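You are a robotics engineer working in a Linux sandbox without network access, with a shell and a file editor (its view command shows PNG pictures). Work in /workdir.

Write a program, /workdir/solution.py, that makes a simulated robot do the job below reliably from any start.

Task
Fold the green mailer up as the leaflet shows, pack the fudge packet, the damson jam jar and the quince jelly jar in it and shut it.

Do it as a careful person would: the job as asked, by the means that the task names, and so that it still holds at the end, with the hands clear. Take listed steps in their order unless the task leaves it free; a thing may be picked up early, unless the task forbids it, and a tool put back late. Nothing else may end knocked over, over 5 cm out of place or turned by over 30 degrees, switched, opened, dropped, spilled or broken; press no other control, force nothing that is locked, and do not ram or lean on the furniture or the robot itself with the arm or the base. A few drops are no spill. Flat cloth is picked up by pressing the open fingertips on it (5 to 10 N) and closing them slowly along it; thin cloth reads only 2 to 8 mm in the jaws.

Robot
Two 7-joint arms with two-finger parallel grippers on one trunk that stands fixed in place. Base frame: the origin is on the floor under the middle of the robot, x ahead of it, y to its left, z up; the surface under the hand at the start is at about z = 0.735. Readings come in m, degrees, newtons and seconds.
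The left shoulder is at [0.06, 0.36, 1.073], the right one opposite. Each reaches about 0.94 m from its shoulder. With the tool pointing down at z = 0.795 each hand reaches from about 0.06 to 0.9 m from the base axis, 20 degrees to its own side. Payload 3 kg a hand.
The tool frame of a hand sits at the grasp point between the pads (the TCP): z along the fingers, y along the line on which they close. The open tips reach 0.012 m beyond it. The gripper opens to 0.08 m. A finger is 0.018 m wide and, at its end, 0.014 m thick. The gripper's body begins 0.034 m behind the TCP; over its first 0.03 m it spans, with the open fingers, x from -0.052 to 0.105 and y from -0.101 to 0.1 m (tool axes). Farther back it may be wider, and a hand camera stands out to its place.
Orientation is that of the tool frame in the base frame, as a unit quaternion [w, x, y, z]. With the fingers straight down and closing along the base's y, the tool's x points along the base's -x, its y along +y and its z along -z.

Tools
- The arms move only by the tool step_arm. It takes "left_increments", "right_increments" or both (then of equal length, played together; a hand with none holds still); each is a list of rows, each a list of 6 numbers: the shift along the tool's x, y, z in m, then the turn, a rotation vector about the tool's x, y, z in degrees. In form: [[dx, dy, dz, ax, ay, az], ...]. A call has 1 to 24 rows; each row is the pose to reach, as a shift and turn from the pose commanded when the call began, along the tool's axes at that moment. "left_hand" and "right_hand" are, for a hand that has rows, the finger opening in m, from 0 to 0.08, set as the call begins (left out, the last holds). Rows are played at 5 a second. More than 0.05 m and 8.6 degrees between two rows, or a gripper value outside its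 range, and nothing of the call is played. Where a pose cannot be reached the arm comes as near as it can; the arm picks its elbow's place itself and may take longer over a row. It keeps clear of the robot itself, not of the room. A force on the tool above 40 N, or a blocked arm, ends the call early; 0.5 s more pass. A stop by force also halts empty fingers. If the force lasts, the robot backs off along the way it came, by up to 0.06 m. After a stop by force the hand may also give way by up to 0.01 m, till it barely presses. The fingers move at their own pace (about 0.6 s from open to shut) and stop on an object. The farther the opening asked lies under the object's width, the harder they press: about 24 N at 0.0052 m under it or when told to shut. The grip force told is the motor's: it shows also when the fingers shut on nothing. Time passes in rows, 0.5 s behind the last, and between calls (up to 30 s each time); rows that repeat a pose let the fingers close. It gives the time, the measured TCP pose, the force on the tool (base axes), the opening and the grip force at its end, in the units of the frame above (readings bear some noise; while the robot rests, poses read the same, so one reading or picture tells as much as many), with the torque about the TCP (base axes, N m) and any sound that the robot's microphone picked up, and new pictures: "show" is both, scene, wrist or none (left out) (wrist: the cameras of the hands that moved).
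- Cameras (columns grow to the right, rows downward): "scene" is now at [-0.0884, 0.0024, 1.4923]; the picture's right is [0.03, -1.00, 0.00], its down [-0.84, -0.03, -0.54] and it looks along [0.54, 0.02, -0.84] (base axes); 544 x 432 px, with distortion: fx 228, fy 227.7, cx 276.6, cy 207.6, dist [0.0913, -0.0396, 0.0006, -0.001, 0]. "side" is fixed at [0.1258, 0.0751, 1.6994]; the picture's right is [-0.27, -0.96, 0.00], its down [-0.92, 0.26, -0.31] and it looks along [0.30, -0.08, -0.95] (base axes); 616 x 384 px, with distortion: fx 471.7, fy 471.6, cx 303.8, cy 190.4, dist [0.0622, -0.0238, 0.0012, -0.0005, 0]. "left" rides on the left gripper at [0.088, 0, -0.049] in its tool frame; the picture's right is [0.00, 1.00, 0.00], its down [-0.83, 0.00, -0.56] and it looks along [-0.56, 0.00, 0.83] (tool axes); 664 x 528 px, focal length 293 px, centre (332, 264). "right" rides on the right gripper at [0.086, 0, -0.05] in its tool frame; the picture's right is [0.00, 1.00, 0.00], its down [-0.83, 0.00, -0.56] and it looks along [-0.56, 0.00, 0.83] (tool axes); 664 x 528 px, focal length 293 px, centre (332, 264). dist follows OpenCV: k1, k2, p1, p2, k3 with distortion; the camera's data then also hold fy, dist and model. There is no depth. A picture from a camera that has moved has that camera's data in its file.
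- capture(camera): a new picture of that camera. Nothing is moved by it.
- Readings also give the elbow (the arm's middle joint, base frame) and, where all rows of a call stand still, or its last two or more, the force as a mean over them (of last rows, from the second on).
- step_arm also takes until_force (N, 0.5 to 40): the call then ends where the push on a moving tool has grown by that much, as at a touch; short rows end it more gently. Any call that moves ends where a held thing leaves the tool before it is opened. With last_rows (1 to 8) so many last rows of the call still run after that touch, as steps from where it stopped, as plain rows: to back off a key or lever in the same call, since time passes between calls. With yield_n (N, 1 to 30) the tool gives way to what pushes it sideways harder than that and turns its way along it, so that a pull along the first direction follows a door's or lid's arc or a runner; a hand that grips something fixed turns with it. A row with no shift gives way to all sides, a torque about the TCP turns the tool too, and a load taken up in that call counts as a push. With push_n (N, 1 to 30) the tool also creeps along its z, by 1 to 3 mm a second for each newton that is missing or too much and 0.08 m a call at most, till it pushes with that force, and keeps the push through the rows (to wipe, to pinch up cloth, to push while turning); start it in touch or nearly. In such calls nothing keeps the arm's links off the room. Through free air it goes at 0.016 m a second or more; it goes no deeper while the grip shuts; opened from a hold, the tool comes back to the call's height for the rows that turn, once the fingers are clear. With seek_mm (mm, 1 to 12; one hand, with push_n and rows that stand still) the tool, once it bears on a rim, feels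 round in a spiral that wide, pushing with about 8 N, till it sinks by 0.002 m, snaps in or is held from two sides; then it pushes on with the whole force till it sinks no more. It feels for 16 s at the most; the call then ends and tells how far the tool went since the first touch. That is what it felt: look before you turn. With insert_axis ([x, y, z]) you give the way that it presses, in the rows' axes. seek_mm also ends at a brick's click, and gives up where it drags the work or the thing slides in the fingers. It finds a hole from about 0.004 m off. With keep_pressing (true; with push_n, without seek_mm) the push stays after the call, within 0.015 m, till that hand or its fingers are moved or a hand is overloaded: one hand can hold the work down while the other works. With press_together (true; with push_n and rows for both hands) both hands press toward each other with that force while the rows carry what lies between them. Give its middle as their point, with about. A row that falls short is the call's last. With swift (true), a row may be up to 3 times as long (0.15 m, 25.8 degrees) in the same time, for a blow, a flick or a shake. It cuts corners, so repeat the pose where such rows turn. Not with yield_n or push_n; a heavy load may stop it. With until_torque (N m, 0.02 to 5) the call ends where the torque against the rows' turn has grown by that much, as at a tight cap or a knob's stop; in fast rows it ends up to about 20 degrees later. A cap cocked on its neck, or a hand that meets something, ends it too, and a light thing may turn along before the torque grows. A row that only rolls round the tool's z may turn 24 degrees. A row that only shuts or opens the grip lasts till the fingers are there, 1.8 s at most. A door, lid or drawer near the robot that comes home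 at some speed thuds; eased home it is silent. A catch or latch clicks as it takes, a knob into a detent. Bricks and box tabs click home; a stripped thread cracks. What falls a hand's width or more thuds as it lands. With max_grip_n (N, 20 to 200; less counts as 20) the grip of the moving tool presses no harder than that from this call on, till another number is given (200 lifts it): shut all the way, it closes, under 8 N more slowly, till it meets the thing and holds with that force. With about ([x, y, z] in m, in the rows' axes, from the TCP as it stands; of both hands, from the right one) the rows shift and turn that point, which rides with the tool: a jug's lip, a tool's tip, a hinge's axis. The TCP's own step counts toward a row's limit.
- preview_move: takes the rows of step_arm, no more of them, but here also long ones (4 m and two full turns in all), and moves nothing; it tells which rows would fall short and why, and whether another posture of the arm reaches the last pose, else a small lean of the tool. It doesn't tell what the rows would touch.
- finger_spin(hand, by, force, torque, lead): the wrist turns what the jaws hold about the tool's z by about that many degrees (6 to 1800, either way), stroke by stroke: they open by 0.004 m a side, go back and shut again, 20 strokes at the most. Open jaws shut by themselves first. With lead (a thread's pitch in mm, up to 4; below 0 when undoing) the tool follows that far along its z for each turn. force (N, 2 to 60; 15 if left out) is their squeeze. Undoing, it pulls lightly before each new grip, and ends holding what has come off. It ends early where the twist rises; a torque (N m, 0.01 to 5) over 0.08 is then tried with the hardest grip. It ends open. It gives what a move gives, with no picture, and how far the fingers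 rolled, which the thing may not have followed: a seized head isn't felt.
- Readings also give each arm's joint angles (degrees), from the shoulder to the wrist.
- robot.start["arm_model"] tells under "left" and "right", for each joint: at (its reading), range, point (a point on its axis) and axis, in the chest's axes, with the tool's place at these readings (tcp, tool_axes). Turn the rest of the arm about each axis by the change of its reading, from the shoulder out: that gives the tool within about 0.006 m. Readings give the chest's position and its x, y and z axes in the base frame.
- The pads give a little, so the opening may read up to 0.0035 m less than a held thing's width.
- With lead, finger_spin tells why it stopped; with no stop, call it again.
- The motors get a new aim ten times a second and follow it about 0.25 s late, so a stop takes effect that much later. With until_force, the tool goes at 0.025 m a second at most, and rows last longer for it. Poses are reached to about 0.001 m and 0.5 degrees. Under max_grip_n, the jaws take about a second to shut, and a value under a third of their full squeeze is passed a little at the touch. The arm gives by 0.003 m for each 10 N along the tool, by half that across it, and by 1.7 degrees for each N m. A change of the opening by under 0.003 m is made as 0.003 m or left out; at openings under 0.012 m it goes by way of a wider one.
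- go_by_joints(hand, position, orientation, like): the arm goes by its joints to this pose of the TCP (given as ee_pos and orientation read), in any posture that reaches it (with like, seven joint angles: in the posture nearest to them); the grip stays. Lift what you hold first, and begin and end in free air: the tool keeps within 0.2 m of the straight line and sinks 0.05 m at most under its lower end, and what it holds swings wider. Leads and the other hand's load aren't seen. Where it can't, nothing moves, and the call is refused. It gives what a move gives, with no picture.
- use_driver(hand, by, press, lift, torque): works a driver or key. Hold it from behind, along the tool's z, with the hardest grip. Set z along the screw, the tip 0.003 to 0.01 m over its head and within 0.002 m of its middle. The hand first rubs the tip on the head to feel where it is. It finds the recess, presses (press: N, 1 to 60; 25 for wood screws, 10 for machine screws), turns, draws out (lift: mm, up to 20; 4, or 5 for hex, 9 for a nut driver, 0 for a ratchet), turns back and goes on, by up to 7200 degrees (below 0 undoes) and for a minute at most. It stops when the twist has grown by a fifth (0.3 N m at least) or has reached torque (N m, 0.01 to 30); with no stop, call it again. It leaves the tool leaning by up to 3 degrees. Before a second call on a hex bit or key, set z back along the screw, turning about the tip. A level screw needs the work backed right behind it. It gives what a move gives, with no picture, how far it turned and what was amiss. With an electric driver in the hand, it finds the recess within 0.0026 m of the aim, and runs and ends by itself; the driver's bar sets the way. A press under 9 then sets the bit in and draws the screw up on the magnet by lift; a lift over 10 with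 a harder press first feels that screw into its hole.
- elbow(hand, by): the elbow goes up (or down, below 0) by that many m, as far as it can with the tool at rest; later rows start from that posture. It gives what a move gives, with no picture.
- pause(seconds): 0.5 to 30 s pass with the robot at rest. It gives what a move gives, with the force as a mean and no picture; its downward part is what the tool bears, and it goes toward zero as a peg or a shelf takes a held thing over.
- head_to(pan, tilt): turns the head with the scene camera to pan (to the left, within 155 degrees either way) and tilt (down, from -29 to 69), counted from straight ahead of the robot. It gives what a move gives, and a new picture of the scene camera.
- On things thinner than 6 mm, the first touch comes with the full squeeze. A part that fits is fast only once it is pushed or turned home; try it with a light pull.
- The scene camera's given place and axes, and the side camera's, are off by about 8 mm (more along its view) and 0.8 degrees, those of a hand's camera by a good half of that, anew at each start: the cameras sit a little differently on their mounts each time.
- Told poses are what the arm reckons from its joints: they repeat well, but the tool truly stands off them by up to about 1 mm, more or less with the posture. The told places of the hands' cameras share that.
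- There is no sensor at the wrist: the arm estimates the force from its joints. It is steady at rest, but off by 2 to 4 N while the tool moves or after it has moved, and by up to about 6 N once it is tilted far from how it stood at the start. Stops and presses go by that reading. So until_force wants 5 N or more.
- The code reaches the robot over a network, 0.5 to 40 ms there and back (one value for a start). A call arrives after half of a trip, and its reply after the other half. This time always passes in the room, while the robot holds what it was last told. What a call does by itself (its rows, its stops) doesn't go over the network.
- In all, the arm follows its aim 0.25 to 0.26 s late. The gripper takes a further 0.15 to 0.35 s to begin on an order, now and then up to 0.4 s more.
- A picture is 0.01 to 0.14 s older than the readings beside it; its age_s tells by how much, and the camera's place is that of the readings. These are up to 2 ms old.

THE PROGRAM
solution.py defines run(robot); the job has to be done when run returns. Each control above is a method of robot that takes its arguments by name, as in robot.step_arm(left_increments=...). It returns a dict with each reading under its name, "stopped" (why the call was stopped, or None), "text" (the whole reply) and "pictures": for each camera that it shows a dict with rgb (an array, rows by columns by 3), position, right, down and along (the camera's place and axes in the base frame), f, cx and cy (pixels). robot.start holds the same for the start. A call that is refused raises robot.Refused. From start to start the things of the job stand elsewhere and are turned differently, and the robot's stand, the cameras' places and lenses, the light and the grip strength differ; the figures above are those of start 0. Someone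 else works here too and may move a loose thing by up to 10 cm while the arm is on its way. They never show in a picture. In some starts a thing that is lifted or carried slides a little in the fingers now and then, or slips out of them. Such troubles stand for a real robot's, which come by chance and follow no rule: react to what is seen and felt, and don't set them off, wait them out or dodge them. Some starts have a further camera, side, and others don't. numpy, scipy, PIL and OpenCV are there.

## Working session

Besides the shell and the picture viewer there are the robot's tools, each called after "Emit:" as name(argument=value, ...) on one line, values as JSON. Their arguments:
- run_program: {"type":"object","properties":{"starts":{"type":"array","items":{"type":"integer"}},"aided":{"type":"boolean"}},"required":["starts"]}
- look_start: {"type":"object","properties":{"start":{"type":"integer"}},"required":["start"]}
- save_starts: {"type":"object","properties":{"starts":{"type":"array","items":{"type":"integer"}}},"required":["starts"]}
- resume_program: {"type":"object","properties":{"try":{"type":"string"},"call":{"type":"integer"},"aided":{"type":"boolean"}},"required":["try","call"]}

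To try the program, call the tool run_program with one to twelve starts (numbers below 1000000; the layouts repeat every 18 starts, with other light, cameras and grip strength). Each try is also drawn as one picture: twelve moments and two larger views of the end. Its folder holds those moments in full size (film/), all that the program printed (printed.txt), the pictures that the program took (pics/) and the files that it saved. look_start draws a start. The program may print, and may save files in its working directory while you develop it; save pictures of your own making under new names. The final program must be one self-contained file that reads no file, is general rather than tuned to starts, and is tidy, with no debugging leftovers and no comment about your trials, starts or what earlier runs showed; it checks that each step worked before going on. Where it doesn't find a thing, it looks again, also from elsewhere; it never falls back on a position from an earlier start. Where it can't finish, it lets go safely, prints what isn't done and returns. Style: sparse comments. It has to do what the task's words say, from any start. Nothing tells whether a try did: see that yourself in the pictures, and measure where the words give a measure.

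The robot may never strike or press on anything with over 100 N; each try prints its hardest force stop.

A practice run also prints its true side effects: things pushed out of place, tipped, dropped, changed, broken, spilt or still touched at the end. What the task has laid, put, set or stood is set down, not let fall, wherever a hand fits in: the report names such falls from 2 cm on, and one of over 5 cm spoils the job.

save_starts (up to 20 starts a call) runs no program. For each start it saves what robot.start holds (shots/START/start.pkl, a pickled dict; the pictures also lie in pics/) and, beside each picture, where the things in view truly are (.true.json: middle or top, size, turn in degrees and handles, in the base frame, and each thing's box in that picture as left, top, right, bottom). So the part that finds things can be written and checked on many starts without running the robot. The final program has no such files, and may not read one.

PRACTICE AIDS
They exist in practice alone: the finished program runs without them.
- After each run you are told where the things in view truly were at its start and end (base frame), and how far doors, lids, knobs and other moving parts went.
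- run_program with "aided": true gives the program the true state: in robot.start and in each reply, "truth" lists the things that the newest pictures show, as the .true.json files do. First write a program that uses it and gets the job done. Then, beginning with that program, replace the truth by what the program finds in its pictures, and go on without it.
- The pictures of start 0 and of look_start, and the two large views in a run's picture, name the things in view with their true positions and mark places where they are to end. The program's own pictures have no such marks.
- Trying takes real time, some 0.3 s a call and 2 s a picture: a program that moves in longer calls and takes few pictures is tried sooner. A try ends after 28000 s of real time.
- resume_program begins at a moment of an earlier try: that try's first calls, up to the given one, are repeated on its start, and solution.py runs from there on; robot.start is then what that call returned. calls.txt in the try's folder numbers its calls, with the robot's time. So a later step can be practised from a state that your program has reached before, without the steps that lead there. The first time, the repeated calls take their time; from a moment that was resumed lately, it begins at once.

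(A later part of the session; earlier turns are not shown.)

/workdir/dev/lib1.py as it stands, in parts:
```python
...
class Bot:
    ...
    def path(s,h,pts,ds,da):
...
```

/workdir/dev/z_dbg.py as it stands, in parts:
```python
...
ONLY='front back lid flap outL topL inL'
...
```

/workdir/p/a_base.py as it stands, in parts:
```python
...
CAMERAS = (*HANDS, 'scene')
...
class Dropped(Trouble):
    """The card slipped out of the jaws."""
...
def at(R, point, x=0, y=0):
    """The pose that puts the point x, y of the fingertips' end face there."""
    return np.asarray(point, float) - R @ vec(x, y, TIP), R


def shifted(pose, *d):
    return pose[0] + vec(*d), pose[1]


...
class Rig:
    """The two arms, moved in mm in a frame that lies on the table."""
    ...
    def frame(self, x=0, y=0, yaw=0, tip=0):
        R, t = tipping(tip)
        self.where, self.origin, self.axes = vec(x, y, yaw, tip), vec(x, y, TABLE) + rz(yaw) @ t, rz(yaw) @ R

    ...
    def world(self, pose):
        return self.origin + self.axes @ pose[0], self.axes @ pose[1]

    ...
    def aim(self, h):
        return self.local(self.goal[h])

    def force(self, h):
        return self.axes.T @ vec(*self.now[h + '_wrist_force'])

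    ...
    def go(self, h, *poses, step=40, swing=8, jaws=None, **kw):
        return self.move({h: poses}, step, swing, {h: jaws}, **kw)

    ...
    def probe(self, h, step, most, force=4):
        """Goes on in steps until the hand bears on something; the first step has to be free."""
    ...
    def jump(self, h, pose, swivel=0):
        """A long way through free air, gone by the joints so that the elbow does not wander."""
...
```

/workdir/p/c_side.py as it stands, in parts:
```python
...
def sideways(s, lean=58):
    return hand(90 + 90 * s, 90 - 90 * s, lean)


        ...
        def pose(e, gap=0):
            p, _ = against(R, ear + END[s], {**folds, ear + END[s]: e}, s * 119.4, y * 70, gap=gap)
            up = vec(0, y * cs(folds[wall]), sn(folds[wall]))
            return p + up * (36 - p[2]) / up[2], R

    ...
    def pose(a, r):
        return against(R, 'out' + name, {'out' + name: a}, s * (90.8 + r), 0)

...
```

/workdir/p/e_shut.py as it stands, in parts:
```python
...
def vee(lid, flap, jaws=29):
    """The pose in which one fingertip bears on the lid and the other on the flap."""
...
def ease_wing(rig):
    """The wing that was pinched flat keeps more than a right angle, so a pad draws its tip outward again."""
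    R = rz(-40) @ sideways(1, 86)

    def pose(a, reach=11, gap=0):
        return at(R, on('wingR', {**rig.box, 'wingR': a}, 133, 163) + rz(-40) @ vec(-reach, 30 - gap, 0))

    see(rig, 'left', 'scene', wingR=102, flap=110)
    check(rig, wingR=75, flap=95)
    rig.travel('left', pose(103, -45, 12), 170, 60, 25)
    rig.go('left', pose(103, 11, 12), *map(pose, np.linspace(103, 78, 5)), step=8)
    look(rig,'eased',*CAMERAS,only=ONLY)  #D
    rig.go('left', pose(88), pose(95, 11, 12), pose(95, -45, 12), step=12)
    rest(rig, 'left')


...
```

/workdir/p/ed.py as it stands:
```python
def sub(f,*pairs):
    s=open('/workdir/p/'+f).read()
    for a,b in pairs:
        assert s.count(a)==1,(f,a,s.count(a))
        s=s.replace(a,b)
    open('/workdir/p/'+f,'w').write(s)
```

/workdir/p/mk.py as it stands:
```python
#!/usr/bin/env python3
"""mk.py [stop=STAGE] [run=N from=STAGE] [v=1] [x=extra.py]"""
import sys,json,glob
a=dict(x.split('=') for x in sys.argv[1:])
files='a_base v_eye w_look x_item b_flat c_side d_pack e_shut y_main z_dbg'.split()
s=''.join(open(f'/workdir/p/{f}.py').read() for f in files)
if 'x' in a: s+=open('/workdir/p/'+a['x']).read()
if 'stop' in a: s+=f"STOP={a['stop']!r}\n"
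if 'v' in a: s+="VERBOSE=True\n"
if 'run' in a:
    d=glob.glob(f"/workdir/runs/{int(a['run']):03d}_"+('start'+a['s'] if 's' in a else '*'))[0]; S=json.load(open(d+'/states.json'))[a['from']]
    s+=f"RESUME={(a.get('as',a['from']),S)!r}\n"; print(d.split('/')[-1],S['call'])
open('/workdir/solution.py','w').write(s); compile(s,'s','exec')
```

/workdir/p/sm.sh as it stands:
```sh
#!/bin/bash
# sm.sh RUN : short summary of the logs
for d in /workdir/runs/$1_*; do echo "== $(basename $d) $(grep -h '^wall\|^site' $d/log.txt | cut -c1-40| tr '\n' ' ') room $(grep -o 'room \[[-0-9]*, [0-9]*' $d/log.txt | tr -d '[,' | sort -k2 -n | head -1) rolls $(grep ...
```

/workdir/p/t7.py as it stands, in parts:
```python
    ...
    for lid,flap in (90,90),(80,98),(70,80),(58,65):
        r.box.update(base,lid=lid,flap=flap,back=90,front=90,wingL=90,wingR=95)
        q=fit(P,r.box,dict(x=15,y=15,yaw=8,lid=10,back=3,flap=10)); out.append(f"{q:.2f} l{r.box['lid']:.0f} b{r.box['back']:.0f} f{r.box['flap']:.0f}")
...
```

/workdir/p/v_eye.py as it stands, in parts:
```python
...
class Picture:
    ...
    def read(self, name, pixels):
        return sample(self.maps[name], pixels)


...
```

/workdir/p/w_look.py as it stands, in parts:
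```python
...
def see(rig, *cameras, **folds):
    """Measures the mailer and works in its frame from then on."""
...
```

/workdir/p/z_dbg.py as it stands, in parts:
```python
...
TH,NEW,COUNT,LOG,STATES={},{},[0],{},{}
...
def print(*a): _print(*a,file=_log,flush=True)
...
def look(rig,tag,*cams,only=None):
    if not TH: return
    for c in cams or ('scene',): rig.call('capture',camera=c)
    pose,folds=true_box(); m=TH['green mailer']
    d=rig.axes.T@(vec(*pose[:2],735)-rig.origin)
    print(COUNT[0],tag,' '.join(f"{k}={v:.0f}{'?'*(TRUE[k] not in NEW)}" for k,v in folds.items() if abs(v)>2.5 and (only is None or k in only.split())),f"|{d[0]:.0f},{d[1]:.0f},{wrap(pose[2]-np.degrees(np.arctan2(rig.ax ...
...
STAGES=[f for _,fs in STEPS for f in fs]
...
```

Emit:
run_program(starts=[41,36,38])

```text
start 41: the program ran to its end; ended at 938 s after 507 calls; force stops 2, the hardest at 45 N; side effects: none; picture: runs/159_start41/film.png
truly, at the start (base frame, m): green mailer middle [0.445, 0.077, 0.736], turned 137.0 degrees; fudge packet middle [0.32, -0.264, 0.744], turned 107.0 degrees; green mailer inside top [0.443, 0.074, 0.738], turned 137.0 degrees; damson jam jar middle [0.309, 0.464, 0.755], turned 128.0 degrees; quince jelly jar middle [0.446, 0.378, 0.755], turned -121.0 degrees; green mailer left back ear middle [0.471, -0.055, 0.736], turned to 0.0 degrees (shut 90.0, open 0.0); green mailer left outer wall middle [0.535, -0.007, 0.736], turned to -0.0 degrees (shut 90.0, open 0.0); green mailer left wall top middle [0.56, -0.031, 0.736], turned to -0.0 degrees (shut 90.0, open 0.0); green mailer left lid wing middle [0.411, -0.109, 0.736], turned to 0.0 degrees (shut 90.0, open 0.0); green mailer left inner wall middle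 [0.585, -0.054, 0.736], turned to -0.0 degrees (shut 90.0, open 0.0); green mailer back wall middle [0.39, 0.018, 0.736], turned to -0.0 degrees (shut 90.0, open 0.0); green mailer left front ear middle [0.579, 0.06, 0.736], turned to -0.0 degrees (shut 90.0, open 0.0); green mailer lid middle [0.336, -0.039, 0.736], turned to -0.0 degrees (shut 90.0, open 0.0); green mailer front wall middle [0.5, 0.136, 0.736], turned to 0.0 degrees (shut 90.0, open 0.0); green mailer right front ear middle [0.42, 0.209, 0.736], turned to -0.0 degrees (shut 90.0, open 0.0); green mailer tuck flap middle [0.285, -0.094, 0.736], turned to -0.0 degrees (shut 90.0, open 0.0)
truly, at the end (base frame, m): green mailer middle [0.466, 0.011, 0.736], turned 88.0 degrees; fudge packet middle [0.459, -0.029, 0.747], turned 179.0 degrees; green mailer inside top [0.462, 0.011, 0.738], turned 88.0 degrees; green mailer right wall top middle [0.468, 0.099, 0.799], turned to 92.4 degrees (shut 90.0, open 0.0); green mailer left wall top middle [0.463, -0.077, 0.8], turned to 88.7 degrees (shut 90.0, open 0.0); green mailer right outer wall middle [0.468, 0.102, 0.768], turned to 89.6 degrees (shut 90.0, open 0.0); green mailer left outer wall middle [0.463, -0.08, 0.768], turned to 89.6 degrees (shut 90.0, open 0.0); green mailer right lid wing middle [0.466, 0.091, 0.774], turned to 89.2 degrees (shut 90.0, open 0.0); green mailer right inner wall middle [0.468, 0.095, 0.769], turned to 87.0 degrees (shut 90.0, open 0.0); green mailer right back ear middle [0.441, 0.099, 0.766], turned to 89.4 degrees (shut 90.0, open 0.0); green mailer left front ear middle [0.491, -0.077, 0.767], turned to 89.4 degrees (shut 90.0, open 0.0); green mailer right front ear middle [0.496, 0.098, 0.767], turned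 to 89.8 degrees (shut 90.0, open 0.0); green mailer left lid wing middle [0.462, -0.068, 0.774], turned to 90.9 degrees (shut 90.0, open 0.0); green mailer left inner wall middle [0.463, -0.073, 0.769], turned to 90.6 degrees (shut 90.0, open 0.0); green mailer left back ear middle [0.436, -0.076, 0.766], turned to 89.4 degrees (shut 90.0, open 0.0); green mailer lid middle [0.465, 0.011, 0.797], turned to 91.5 degrees (shut 90.0, open 0.0)
truly, parts that move: green mailer left back ear turns from 90 (shut) to 0 (open) degrees: 0 at the start, 0 to 134.7 on the way, 89.4 at the end; green mailer left outer wall turns from 90 (shut) to 0 (open) degrees: -0 at the start, -0.2 to 113.2 on the way, 89.6 at the end; green mailer left wall top turns from 90 (shut) to 0 (open) degrees: -0 at the start, -0 to 89.5 on the way, 88.7 at the end; green mailer left lid wing turns from 90 (shut) to 0 (open) degrees: 0 at the start, -0.3 to 154.6 on the way, 90.9 at the end; green mailer left inner wall turns from 90 (shut) to 0 (open) degrees: -0 at the start, -0 to 118.5 on the way, 90.6 at the end; green mailer back wall turns from 90 (shut) to 0 (open) degrees: -0 at the start, -0 to 115.5 on the way, 91.2 at the end; green mailer left front ear turns from 90 (shut) to 0 (open) degrees: -0 at the start, -0 to 156.7 on the way, 89.4 at the end; green mailer lid turns from 90 (shut) to 0 (open) degrees: -0 at the start, -1.5 to 91.5 on the way, 91.5 at the end
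DONE

start 36: the program ran to its end; ended at 890 s after 473 calls; force stops 2, the hardest at 47 N; side effects: none; picture: runs/159_start36/film.png
truly, at the start (base frame, m): green mailer middle [0.356, -0.044, 0.736], turned -61.0 degrees; fudge packet middle [0.535, -0.258, 0.744], turned -79.0 degrees; green mailer inside top [0.359, -0.042, 0.738], turned -61.0 degrees; damson jam jar middle [0.29, 0.311, 0.755], turned 96.0 degrees; quince jelly jar middle [0.527, 0.223, 0.755], turned 25.0 degrees; leaflet middle [0.75, -0.107, 0.868], turned -99.0 degrees; green mailer tuck flap middle [0.561, 0.071, 0.736], turned to -0.0 degrees (shut 90.0, open 0.0); green mailer left lid wing middle [0.445, 0.123, 0.736], turned to 0.0 degrees (shut 90.0, open 0.0); green mailer right inner wall middle [0.449, -0.211, 0.736], turned to -0.0 degrees (shut 90.0, open 0.0); green mailer right wall top middle [0.433, -0.181, 0.736], turned to -0.0 degrees (shut 90.0, open 0.0); green mailer lid middle [0.495, 0.034, 0.736], turned to -0.0 degrees (shut 90.0, open 0.0); green mailer right back ear middle [0.478, -0.1, 0.736], turned to 0.0 degrees (shut 90.0, open 0.0); green mailer right lid wing middle [0.545, -0.056, 0.736], turned to 0.0 degrees (shut 90.0, open 0.0); green mailer right outer wall middle [0.416, -0.151, 0.736], turned to -0.0 degrees (shut 90.0, open 0.0); green mailer left back ear middle [0.372, 0.09, 0.736], turned to 0.0 degrees (shut 90.0, open 0.0); green mailer back wall middle [0.426, -0.004, 0.736], turned to -0.0 degrees (shut 90.0, open 0.0)
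truly, at the end (base frame, m): green mailer middle [0.473, 0.007, 0.736], turned 85.0 degrees; fudge packet middle [0.468, -0.034, 0.747], turned -2.0 degrees; green mailer inside top [0.469, 0.007, 0.738], turned 85.0 degrees; damson jam jar middle [0.499, 0.038, 0.758], turned 46.0 degrees; quince jelly jar middle [0.459, 0.009, 0.758], turned 20.0 degrees; green mailer left wall top middle [0.466, -0.081, 0.8], turned to 89.5 degrees (shut 90.0, open 0.0); green mailer right wall top middle [0.48, 0.094, 0.799], turned to 92.7 degrees (shut 90.0, open 0.0); green mailer left lid wing middle [0.471, -0.071, 0.801], turned to 94.6 degrees (shut 90.0, open 0.0); green mailer right lid wing middle [0.484, 0.086, 0.801], turned to 89.0 degrees (shut 90.0, open 0.0); green mailer left outer wall middle [0.466, -0.084, 0.768], turned to 89.6 degrees (shut 90.0, open 0.0); green mailer left front ear middle [0.494, -0.083, 0.767], turned to 89.4 degrees (shut 90.0, open 0.0); green mailer left inner wall middle [0.466, -0.077, 0.769], turned to 89.9 degrees (shut 90.0, open 0.0); green mailer right outer wall middle [0.48, 0.097, 0.768], turned to 89.6 degrees (shut 90.0, open 0.0); green mailer left back ear middle [0.439, -0.079, 0.766], turned to 89.4 degrees (shut 90.0, open 0.0); green mailer right back ear middle [0.453, 0.096, 0.766], turned to 89.4 degrees (shut 90.0, open 0.0); green mailer right inner wall middle [0.48, 0.09, 0.769], turned to 86.7 degrees (shut 90.0, open 0.0)
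truly, parts that move: green mailer tuck flap turns from 90 (shut) to 0 (open) degrees: -0 at the start, -0.7 to 120.9 on the way, 106.4 at the end; green mailer left lid wing turns from 90 (shut) to 0 (open) degrees: 0 at the start, -0.2 to 159 on the way, 94.6 at the end; green mailer right inner wall turns from 90 (shut) to 0 (open) degrees: -0 at the start, -0 to 111.4 on the way, 86.7 at the end; green mailer right wall top turns from 90 (shut) to 0 (open) degrees: -0 at the start, -0.2 to 99.2 on the way, 92.7 at the end; green mailer lid turns from 90 (shut) to 0 (open) degrees: -0 at the start, -1.9 to 69.1 on the way, 60.8 at the end; green mailer right back ear turns from 90 (shut) to 0 (open) degrees: 0 at the start, 0 to 133.3 on the way, 89.4 at the end; green mailer right lid wing turns from 90 (shut) to 0 (open) degrees: 0 at the start, 0 to 172 on the way, 89 at the end; green mailer right outer wall turns from 90 (shut) to 0 (open) degrees: -0 at the start, -0 to 112.1 on the way, 89.6 at the end
FAILED 473 Trouble('the lid does not stay down') ['shut:1387']

start 38: the program ran to its end; ended at 938 s after 511 calls; force stops 1, the hardest at 46 N; side effects: none; picture: runs/159_start38/film.png
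truly, at the start (base frame, m): green mailer middle [0.464, -0.002, 0.736], turned -85.0 degrees; fudge packet middle [0.624, -0.192, 0.744], turned -12.0 degrees; green mailer inside top [0.468, -0.002, 0.738], turned -85.0 degrees; damson jam jar middle [0.586, 0.19, 0.755], turned -38.0 degrees; quince jelly jar middle [0.36, 0.197, 0.755], turned 64.0 degrees; green mailer left inner wall middle [0.448, 0.188, 0.736], turned to -0.0 degrees (shut 90.0, open 0.0); green mailer left wall top middle [0.451, 0.155, 0.736], turned to -0.0 degrees (shut 90.0, open 0.0); green mailer left back ear middle [0.534, 0.113, 0.736], turned to 0.0 degrees (shut 90.0, open 0.0); green mailer left outer wall middle [0.454, 0.12, 0.736], turned to -0.0 degrees (shut 90.0, open 0.0); green mailer right back ear middle [0.553, -0.104, 0.736], turned to 0.0 degrees (shut 90.0, open 0.0); green mailer right wall top middle [0.478, -0.159, 0.736], turned to -0.0 degrees (shut 90.0, open 0.0); green mailer left lid wing middle [0.614, 0.114, 0.736], turned to 0.0 degrees (shut 90.0, open 0.0); green mailer right outer wall middle [0.475, -0.124, 0.736], turned to -0.0 degrees (shut 90.0, open 0.0); green mailer right inner wall middle [0.481, -0.193, 0.736], turned to -0.0 degrees (shut 90.0, open 0.0); green mailer right lid wing middle [0.632, -0.09, 0.736], turned to 0.0 degrees (shut 90.0, open 0.0); green mailer left front ear middle [0.376, 0.099, 0.736], turned to -0.0 degrees (shut 90.0, open 0.0)
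truly, at the end (base frame, m): green mailer middle [0.471, 0.011, 0.736], turned 87.0 degrees; green mailer inside top [0.467, 0.011, 0.738], turned 87.0 degrees; damson jam jar middle [0.458, 0.012, 0.758], turned -40.0 degrees; quince jelly jar middle [0.495, 0.043, 0.758], turned 15.0 degrees; green mailer right wall top middle [0.475, 0.098, 0.799], turned to 92.5 degrees (shut 90.0, open 0.0); green mailer left wall top middle [0.468, -0.077, 0.8], turned to 89.4 degrees (shut 90.0, open 0.0); green mailer right outer wall middle [0.476, 0.101, 0.768], turned to 89.6 degrees (shut 90.0, open 0.0); green mailer left outer wall middle [0.467, -0.08, 0.768], turned to 89.6 degrees (shut 90.0, open 0.0); green mailer right lid wing middle [0.473, 0.09, 0.774], turned to 89.2 degrees (shut 90.0, open 0.0); green mailer right back ear middle [0.449, 0.099, 0.766], turned to 89.4 degrees (shut 90.0, open 0.0); green mailer right inner wall middle [0.475, 0.094, 0.769], turned to 86.9 degrees (shut 90.0, open 0.0); green mailer left front ear middle [0.495, -0.078, 0.767], turned to 89.4 degrees (shut 90.0, open 0.0); green mailer left inner wall middle [0.468, -0.073, 0.769], turned to 90.0 degrees (shut 90.0, open 0.0); green mailer left lid wing middle [0.466, -0.068, 0.774], turned to 93.2 degrees (shut 90.0, open 0.0); green mailer right front ear middle [0.503, 0.097, 0.767], turned to 89.7 degrees (shut 90.0, open 0.0); green mailer left back ear middle [0.441, -0.076, 0.766], turned to 89.4 degrees (shut 90.0, open 0.0)
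truly, parts that move: green mailer left inner wall turns from 90 (shut) to 0 (open) degrees: -0 at the start, -0 to 117.2 on the way, 90 at the end; green mailer left wall top turns from 90 (shut) to 0 (open) degrees: -0 at the start, -0.1 to 89.6 on the way, 89.4 at the end; green mailer left back ear turns from 90 (shut) to 0 (open) degrees: 0 at the start, 0 to 132.9 on the way, 89.4 at the end; green mailer left outer wall turns from 90 (shut) to 0 (open) degrees: -0 at the start, -0 to 112 on the way, 89.6 at the end; green mailer right back ear turns from 90 (shut) to 0 (open) degrees: 0 at the start, 0 to 131.4 on the way, 89.4 at the end; green mailer right wall top turns from 90 (shut) to 0 (open) degrees: -0 at the start, -0.1 to 99.2 on the way, 92.5 at the end; green mailer left lid wing turns from 90 (shut) to 0 (open) degrees: 0 at the start, 0 to 156.3 on the way, 93.2 at the end; green mailer right outer wall turns from 90 (shut) to 0 (open) degrees: -0 at the start, -0 to 111.3 on the way, 89.6 at the end
DONE
```

```bash
cd /workdir; n=$(ls runs | tail -1 | cut -c1-3); p/sm.sh $n; sed -n '/prepare_sides/,/lock_left/p' runs/${n}_start41/log.txt | cut -c1-200
```

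```text
== 159_start36 wall -630.0 site 426.28736069456363 [470.  10.]  room room 107 404 rolls 5 shuts 2 minq see 0.81
  MSG 464 stopped in row 16 (right hand): the force on the tool passed its limit at 40 N (the readings are from after the stop); the commanded pose is now the measured on
  MSG 467 stopped in row 14 (right hand): the force on the tool passed its limit at 47 N (the readings are from after the stop); the commanded pose is now the measured on
FAILED 473 Trouble('the lid does not stay down') ['shut:1387']
== 159_start38 wall -630.0 site 480 [470.  10.]  room room 106 430 rolls 8 shuts 2 minq see 0.79
  MSG 491 stopped in row 16 (right hand): the force on the tool passed its limit at 46 N (the readings are from after the stop); the commanded pose is now the measured on
pressed -8.77199089018714 True
== 159_start41 wall -510.0 site 451.74804891531056 [470.  10.]  room room -14 426 rolls 5 shuts 2 minq see 0.83
  MSG 42 stopped in row 7 (right hand): the force on the tool passed its limit at 40 N (the readings are from after the stop); the commanded pose is now the measured one
missed r p=[ 322 -270  16] F=[0 2 0] o=80 q=[-13 18 22 161 75 27  7]
  MSG 487 stopped in row 16 (right hand): the force on the tool passed its limit at 45 N (the readings are from after the stop); the commanded pose is now the measured on
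pressed -8.371990890187163 True
@ 184 prepare_sides t=348 room [25, 181]
192 see 0.88 green  x=468 y=12 yaw=90 front=62 back=58
213 see 0.89 green  x=466 y=10 yaw=91 front=60 back=49 fearR=82 bearR=81 outR=61 inR=6
225 see 0.88 green  x=466 y=9 yaw=92 front=60 back=49 fearR=83 bearR=79 outR=62
246 see 0.83 green  x=466 y=11 yaw=91 front=60 back=49 fearL=82 bearL=81 outL=61 inL=8 fearR=82 bearR=77 outR=59
@ 246 lock_left t=498 room [24, 223]
```

```bash
cd /workdir/p; sed -n 1,16p ../runs/159_start41/log.txt | cut -c1-200; grep '^@' ../runs/159_start41/log.txt | tr '\n' '|'; echo; cat > xa.py <<'E'
def shut(rig):
    see(rig, 'left', 'scene', wingR=94)
    R = sideways(1, 80)
    rig.jump('left', at(R, (220, 0, 150)), 25)
    rig.go('left', at(R, (120, -5, 95)), at(R, (87.5, -5, 83)), jaws=44, step=12)
    rig.probe('left', (0, 0, -2), 10, 9)
    for lid in 6,15,25,31,36,40,43,46,49,52,56,60:
        ok=rig.go('right', vee(lid, 114), step=6, strict=False)
        look(rig,f'L{lid}',*CAMERAS,only=ONLY); print('    ',rig.force('right').round(),rig.force('left').round(),rig.pose('left')[0].round(1))
        if not ok: break
STAGES[-1]=shut
E
./mk.py run=159 s=36 from=ease_wing x=xa.py
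```

```text
@ 0 clear_table t=0 room [999, 0]
wall -510.0
17 survey 0.93 green  x=445 y=77 yaw=137
site 451.74804891531056 [470.  10.]
21 take 105 quince x=445 y=378
23 take 60 quince x=445 y=378
38 take 105 fudge  x=321 y=-264 yaw=106
40 take 60 fudge  x=320 y=-264 yaw=107
  MSG 42 stopped in row 7 (right hand): the force on the tool passed its limit at 40 N (the readings are from after the stop); the commanded pose is now the measured one
  l p=[470 261 205] F=[-1 3 1] o=70 q=[-29  3 20 146 69 72 32]
  r p=[ 322 -270  16] F=[0 2 0] o=80 q=[-13 18 22 161 75 27  7]
missed r p=[ 322 -270  16] F=[0 2 0] o=80 q=[-13 18 22 161 75 27  7]
48 take 105 fudge  x=321 y=-265 yaw=107
50 take 60 fudge  x=321 y=-264 yaw=107
@ 63 pin_blank t=113 room [25, 63]
66 see 0.95 green  x=444 y=77 yaw=137
@ 0 clear_table t=0 room [999, 0]|@ 63 pin_blank t=113 room [25, 63]|@ 124 crease_walls t=196 room [23, 115]|@ 184 prepare_sides t=348 room [25, 181]|@ 246 lock_left t=498 room [24, 223]|@ 306 lock_right t=596 room [24, 247]|@ 344 pack t=660 room [26, 329]|@ 415 crease_wings t=778 room [25, 370]|@ 457 crease_flap t=845 room [-14, 426]|@ 466 ease_wing t=860 room [114, 459]|@ 475 shut t=872 room [124, 467]|@ 507 end t=938 room [24, 504]|
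159_start36 444
```

Emit:
resume_program(try="159_start36", call=444, aided=true)

```text
start 36: the program ran to its end; ended at 887 s after 71 calls; force stops 0; side effects: treat box lid is still touched; treat box flap is still touched; treat box right side is still touched; treat box right roll is still touched; picture: runs/160_start36/film.png
truly, at the start (base frame, m): green mailer middle [0.356, -0.044, 0.736], turned -61.0 degrees; fudge packet middle [0.535, -0.258, 0.744], turned -79.0 degrees; green mailer inside top [0.359, -0.042, 0.738], turned -61.0 degrees; damson jam jar middle [0.29, 0.311, 0.755], turned 96.0 degrees; quince jelly jar middle [0.527, 0.223, 0.755], turned 25.0 degrees; leaflet middle [0.75, -0.107, 0.868], turned -99.0 degrees; green mailer tuck flap middle [0.561, 0.071, 0.736], turned to -0.0 degrees (shut 90.0, open 0.0); green mailer left lid wing middle [0.445, 0.123, 0.736], turned to 0.0 degrees (shut 90.0, open 0.0); green mailer right inner wall middle [0.449, -0.211, 0.736], turned to -0.0 degrees (shut 90.0, open 0.0); green mailer right wall top middle [0.433, -0.181, 0.736], turned to -0.0 degrees (shut 90.0, open 0.0); green mailer lid middle [0.495, 0.034, 0.736], turned to -0.0 degrees (shut 90.0, open 0.0); green mailer right back ear middle [0.478, -0.1, 0.736], turned to 0.0 degrees (shut 90.0, open 0.0); green mailer right lid wing middle [0.545, -0.056, 0.736], turned to 0.0 degrees (shut 90.0, open 0.0); green mailer right outer wall middle [0.416, -0.151, 0.736], turned to -0.0 degrees (shut 90.0, open 0.0); green mailer left back ear middle [0.372, 0.09, 0.736], turned to 0.0 degrees (shut 90.0, open 0.0); green mailer back wall middle [0.426, -0.004, 0.736], turned to -0.0 degrees (shut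 90.0, open 0.0)
truly, at the end (base frame, m): green mailer middle [0.472, 0.007, 0.736], turned 85.0 degrees; fudge packet middle [0.466, -0.033, 0.747], turned -3.0 degrees; green mailer inside top [0.468, 0.008, 0.738], turned 85.0 degrees; damson jam jar middle [0.498, 0.038, 0.758], turned 46.0 degrees; quince jelly jar middle [0.458, 0.01, 0.758], turned 20.0 degrees; green mailer right wall top middle [0.48, 0.094, 0.799], turned to 94.1 degrees (shut 90.0, open 0.0); green mailer tuck flap middle [0.503, 0.004, 0.822], turned to 124.2 degrees (shut 90.0, open 0.0); green mailer right lid wing middle [0.483, 0.087, 0.805], turned to 88.7 degrees (shut 90.0, open 0.0); green mailer right outer wall middle [0.48, 0.098, 0.768], turned to 90.3 degrees (shut 90.0, open 0.0); green mailer lid middle [0.464, 0.008, 0.825], turned to 56.5 degrees (shut 90.0, open 0.0); green mailer right inner wall middle [0.479, 0.091, 0.768], turned to 86.2 degrees (shut 90.0, open 0.0); green mailer right front ear middle [0.507, 0.092, 0.767], turned to 89.8 degrees (shut 90.0, open 0.0); green mailer right back ear middle [0.453, 0.097, 0.766], turned to 89.8 degrees (shut 90.0, open 0.0); green mailer front wall middle [0.521, 0.003, 0.768], turned to 89.5 degrees (shut 90.0, open 0.0); green mailer left lid wing middle [0.469, -0.07, 0.805], turned to 94.6 degrees (shut 90.0, open 0.0); green mailer back wall middle [0.424, 0.012, 0.768], turned to 91.2 degrees (shut 90.0, open 0.0)
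truly, parts that move: green mailer tuck flap turns from 90 (shut) to 0 (open) degrees: -0 at the start, -0.7 to 125.4 on the way, 124.2 at the end; green mailer left lid wing turns from 90 (shut) to 0 (open) degrees: 0 at the start, -0.2 to 159 on the way, 94.6 at the end; green mailer right inner wall turns from 90 (shut) to 0 (open) degrees: -0 at the start, -0 to 111.4 on the way, 86.2 at the end; green mailer right wall top turns from 90 (shut) to 0 (open) degrees: -0 at the start, -0.2 to 99.2 on the way, 94.1 at the end; green mailer lid turns from 90 (shut) to 0 (open) degrees: -0 at the start, -1.9 to 56.5 on the way, 56.5 at the end; green mailer right back ear turns from 90 (shut) to 0 (open) degrees: 0 at the start, 0 to 133.3 on the way, 89.8 at the end; green mailer right lid wing turns from 90 (shut) to 0 (open) degrees: 0 at the start, 0 to 172 on the way, 88.7 at the end; green mailer right outer wall turns from 90 (shut) to 0 (open) degrees: -0 at the start, -0 to 112.1 on the way, 90.3 at the end
DONE
```

```bash
cd /workdir; d=$(ls -d runs/* | tail -1); cat $d/log.txt | sed -E 's/(fear|bear|out|top|in)[LR]=[0-9?]* ?//g' | cut -c1-200; python3 - <<E
import cv2,glob,numpy as np,os
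fs=sorted(glob.glob('$d/pics/*_left.png'),key=lambda f:int(os.path.basename(f).split('_')[0]))[-9:]
im=[cv2.resize(cv2.imread(f)[130:528,100:600],None,fx=.9,fy=.9) for f in fs]
while len(im)%3: im.append(im[0]*0)
cv2.imwrite('/tmp/o.png',np.vstack([np.hstack(im[i:i+3]) for i in range(0,len(im),3)]))
E
```

```text
@ 444 ease_wing t=850 room [999, 0]
446 see 0.90 at 471,8,82 err 1.1,0.5,-0.4 front=90 back=90 flap=108 wingL=95(-4) wingR=103 
453 eased back=90 lid=3 flap=107 wingL=95 wingR=76 |-0,1,1.3 
@ 456 shut t=862 room [243, 445]
458 see 0.93 at 469,9,83 err 1.1,0.7,-0.4 front=90 back=90 flap=107 wingL=95 wingR=84(+15) 
471 L6 back=90 lid=5 flap=118 wingL=95 wingR=84 |-1,-1,0.4 
     [3. 0. 4.] [ 4.  2. 14.] [99.9 -6.2 74.7]
475 L15 back=91 lid=12 flap=119 wingL=95 wingR=84 |-1,-1,0.4 
     [1. 2. 6.] [ 4.  2. 16.] [99.8 -6.1 74.7]
479 L25 back=91 lid=21 flap=120 wingL=95 wingR=84 |-1,-1,0.4 
     [ 2. -0.  6.] [ 4.  2. 15.] [99.8 -6.1 74.7]
483 L31 back=91 lid=26 flap=120 wingL=95 wingR=85 |-1,-1,0.4 
     [ 1.  3. 11.] [ 4.  2. 15.] [99.8 -6.  74.7]
487 L36 back=91 lid=31 flap=123 wingL=95 wingR=88 |-2,-4,2.2 
     [ 0. -1.  6.] [ 4.  2. 13.] [100.   -6.3  74.3]
491 L40 back=91 lid=35 flap=125 wingL=95 wingR=88 |-2,-4,2.0 
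     [1. 1. 6.] [ 4.  2. 12.] [100.   -6.2  74.3]
495 L43 back=91 lid=38 flap=125 wingL=95 wingR=89 |-2,-4,2.1 
     [ 2. -2.  6.] [ 5.  1. 13.] [100.   -6.3  74.3]
499 L46 back=91 lid=42 flap=124 wingL=95 wingR=89 |-2,-4,2.1 
     [ 3. -2.  7.] [ 4.  2. 13.] [99.9 -6.1 74.3]
503 L49 back=91 lid=45 flap=124 wingL=95 wingR=89 |-2,-4,2.1 
     [ 3. -3.  6.] [ 4.  3. 11.] [100.   -6.2  74.3]
507 L52 back=91 lid=48 flap=125 wingL=95 wingR=89 |-2,-4,2.0 
     [ 3. -5.  8.] [ 4.  2. 14.] [99.9 -6.1 74.3]
511 L56 back=91 lid=53 flap=124 wingL=95 wingR=89 |-2,-4,1.9 
     [-1. -2.  7.] [ 5.  2. 14.] [99.9 -6.1 74.3]
515 L60 back=91 lid=56 flap=124 wingL=95 wingR=89 |-2,-4,2.1 
     [ 3. -3.  7.] [ 5.  2. 13.] [100.   -6.3  74.3]
DONE
@ 515 end t=887 room [214, 492]
```

View /tmp/o.png

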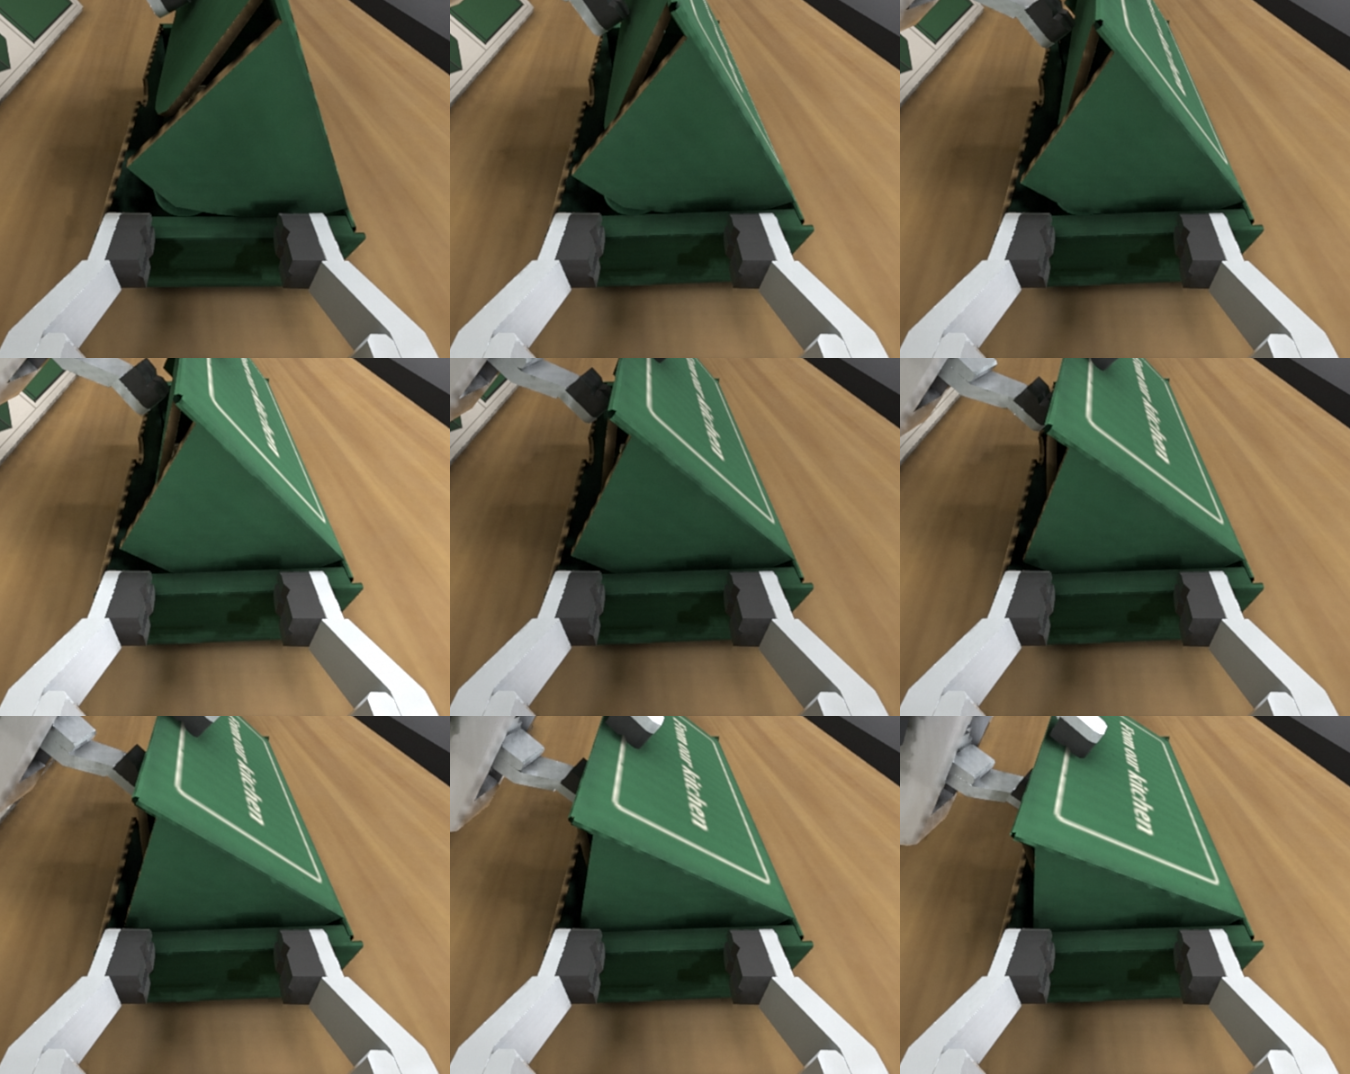

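```bash
cd /workdir/p; python3 - <<'E'
exec(open('ed.py').read())
sub('e_shut.py',
("""    rig.go('left', pose(103, 11, 12), *map(pose, np.linspace(103, 78, 5)), step=8)
""","""    rig.go('left', pose(103, 11, 12), pose(103), pose(99), pose(96), step=8)
"""),
("rig.go('left', pose(88), pose(95, 11, 12), pose(95, -45, 12), step=12)","rig.go('left', pose(96, 11, 12), pose(96, -45, 12), step=12)"),
("wingR=94)","wingR=95)"))
E
cat > xb.py <<'E'
import sys as _sys
_move=Rig.move; SEEN={}
def _slip(self,h):
    _move(self,{h:[self.aim(h)]*5},jaws={h:16},strict=False); _move(self,{h:[self.aim(h)]*2},strict=False)
def _hooked(self,paths,*a,holder=None,**kw):
    if holder:
        f=_sys._getframe(1); names=[]
        while f: names.append(f.f_code.co_name); f=f.f_back
        tag=next((n for n in names if n in('crease_back','carry','scoop_side')),None)
        if tag and 'take_again' not in names:
            key=(tag,holder); SEEN[key]=n=SEEN.get(key,0)+1; h=holder
            if (tag,h,n) in (('crease_back','right',2),('crease_back','right',6),('carry','right',1),('scoop_side','right',2),('scoop_side','left',4)):
                print('INJECT',COUNT[0],tag,h,n); _slip(self,h)
                if tag!='scoop_side':
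                    p,R=self.aim(h); _move(self,{h:[(p-35*R[:,2],R)]},10,strict=False)
                    if tag=='crease_back': _move(self,{h:[(p-35*R[:,2]+(0,-10,10),R)]},10,strict=False)
                _move(self,{h:[self.aim(h)]*5},jaws={h:0},strict=False); look(self,'fell',*CAMERAS); raise Dropped('x')
            if (tag,h,n)==('scoop_side','left',1):
                print('INJECT tip',COUNT[0]); held=self.aim(h); w=self.where; path=[]
                for t in np.linspace(0,50,11): self.frame(*w[:3],t); path.append(self.world(shifted(held,0,0,2)))
                self.frame(*w); _move(self,{h:[*map(self.local,path)]},20,strict=False); _move(self,{h:[self.aim(h)]*5},jaws={h:40},strict=False)
                p,R=self.aim(h); _move(self,{h:[(p+(0,25,55),R),(p+(0,-90,70),R),shifted(held,0,-20,90)]},20,strict=False)
                _move(self,{h:[self.aim(h)]*5},jaws={h:0},strict=False); look(self,'fell',*CAMERAS); raise Dropped('x')
    return _move(self,paths,*a,holder=holder,**kw)
Rig.move=_hooked
E
./mk.py run=159 s=36 from=ease_wing
```

```text
159_start36 444
```

Emit:
resume_program(try="159_start36", call=444, aided=true)

```text
start 36: the program ran to its end; ended at 925 s after 43 calls; force stops 0; side effects: none; picture: runs/161_start36/film.png
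truly, at the start (base frame, m): green mailer middle [0.356, -0.044, 0.736], turned -61.0 degrees; fudge packet middle [0.535, -0.258, 0.744], turned -79.0 degrees; green mailer inside top [0.359, -0.042, 0.738], turned -61.0 degrees; damson jam jar middle [0.29, 0.311, 0.755], turned 96.0 degrees; quince jelly jar middle [0.527, 0.223, 0.755], turned 25.0 degrees; leaflet middle [0.75, -0.107, 0.868], turned -99.0 degrees; green mailer tuck flap middle [0.561, 0.071, 0.736], turned to -0.0 degrees (shut 90.0, open 0.0); green mailer left lid wing middle [0.445, 0.123, 0.736], turned to 0.0 degrees (shut 90.0, open 0.0); green mailer right inner wall middle [0.449, -0.211, 0.736], turned to -0.0 degrees (shut 90.0, open 0.0); green mailer right wall top middle [0.433, -0.181, 0.736], turned to -0.0 degrees (shut 90.0, open 0.0); green mailer lid middle [0.495, 0.034, 0.736], turned to -0.0 degrees (shut 90.0, open 0.0); green mailer right back ear middle [0.478, -0.1, 0.736], turned to 0.0 degrees (shut 90.0, open 0.0); green mailer right lid wing middle [0.545, -0.056, 0.736], turned to 0.0 degrees (shut 90.0, open 0.0); green mailer right outer wall middle [0.416, -0.151, 0.736], turned to -0.0 degrees (shut 90.0, open 0.0); green mailer left back ear middle [0.372, 0.09, 0.736], turned to 0.0 degrees (shut 90.0, open 0.0); green mailer back wall middle [0.426, -0.004, 0.736], turned to -0.0 degrees (shut 90.0, open 0.0)
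truly, at the end (base frame, m): green mailer left wall top middle [0.459, -0.078, 0.8], turned to 89.5 degrees (shut 90.0, open 0.0); green mailer right wall top middle [0.48, 0.096, 0.799], turned to 90.5 degrees (shut 90.0, open 0.0); green mailer left outer wall middle [0.458, -0.082, 0.768], turned to 89.6 degrees (shut 90.0, open 0.0); green mailer right outer wall middle [0.481, 0.099, 0.768], turned to 89.6 degrees (shut 90.0, open 0.0); green mailer left inner wall middle [0.459, -0.075, 0.769], turned to 89.9 degrees (shut 90.0, open 0.0); green mailer left lid wing middle [0.458, -0.068, 0.774], turned to 94.6 degrees (shut 90.0, open 0.0); green mailer right inner wall middle [0.48, 0.092, 0.769], turned to 88.9 degrees (shut 90.0, open 0.0); green mailer right lid wing middle [0.477, 0.086, 0.774], turned to 93.8 degrees (shut 90.0, open 0.0); green mailer lid middle [0.469, 0.009, 0.797], turned to 91.5 degrees (shut 90.0, open 0.0); green mailer front wall middle [0.519, 0.003, 0.768], turned to 89.2 degrees (shut 90.0, open 0.0); green mailer tuck flap middle [0.516, 0.003, 0.767], turned to 88.1 degrees (shut 90.0, open 0.0); green mailer back wall middle [0.421, 0.015, 0.768], turned to 91.2 degrees (shut 90.0, open 0.0); leaflet middle [0.759, -0.105, 0.868], turned -97.0 degrees; jute twine ball middle [0.825, 0.46, 0.765], turned -90.0 degrees
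truly, parts that move: green mailer tuck flap turns from 90 (shut) to 0 (open) degrees: -0 at the start, -0 to 117.4 on the way, 88.1 at the end; green mailer left lid wing turns from 90 (shut) to 0 (open) degrees: 0 at the start, 0 to 94.6 on the way, 94.6 at the end; green mailer right inner wall turns from 90 (shut) to 0 (open) degrees: -0 at the start, -0 to 88.9 on the way, 88.9 at the end; green mailer right wall top turns from 90 (shut) to 0 (open) degrees: -0 at the start, -0 to 90.6 on the way, 90.5 at the end; green mailer lid turns from 90 (shut) to 0 (open) degrees: -0 at the start, -0 to 91.5 on the way, 91.5 at the end; green mailer right back ear turns from 90 (shut) to 0 (open) degrees: 0 at the start, 0 to 0 on the way, 0 at the end; green mailer right lid wing turns from 90 (shut) to 0 (open) degrees: 0 at the start, 0 to 103.1 on the way, 93.8 at the end; green mailer right outer wall turns from 90 (shut) to 0 (open) degrees: -0 at the start, -0 to 90.4 on the way, 89.6 at the end
DONE
```

```bash
cd /workdir; d=$(ls -d runs/* | tail -1); cat $d/log.txt | sed -E 's/(fear|bear|out|top|in)[LR]=[0-9?]* ?//g' | cut -c1-200; cd p; ./mk.py x=xb.py stop=lock_right
```

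```text
@ 444 ease_wing t=850 room [999, 0]
446 see 0.91 at 471,8,82 err 0.9,0.4,-0.2 front=90 back=90 flap=108 wingL=95(-3) wingR=103 
453 eased back=90 lid=3 flap=107 wingL=95 wingR=94 |-0,1,1.1 
@ 456 shut t=862 room [243, 445]
458 see 0.91 at 469,9,83 err 1.1,0.1,-0.3 front=90 back=90 flap=107 wingL=95 wingR=94(+5) 
470 L60 back=91 lid=58 flap=117 wingL=95 wingR=94 |-2,-0,0.2 
pressed -8.371990890187163 True
487 lid 0.87 at 469,9,83 err 0.9,-1.2,-0.0 front=89 back=91(-3) lid=92(-5) flap=88 wingL=95 wingR=94(+5) 
DONE
@ 487 end t=925 room [146, 484]
```

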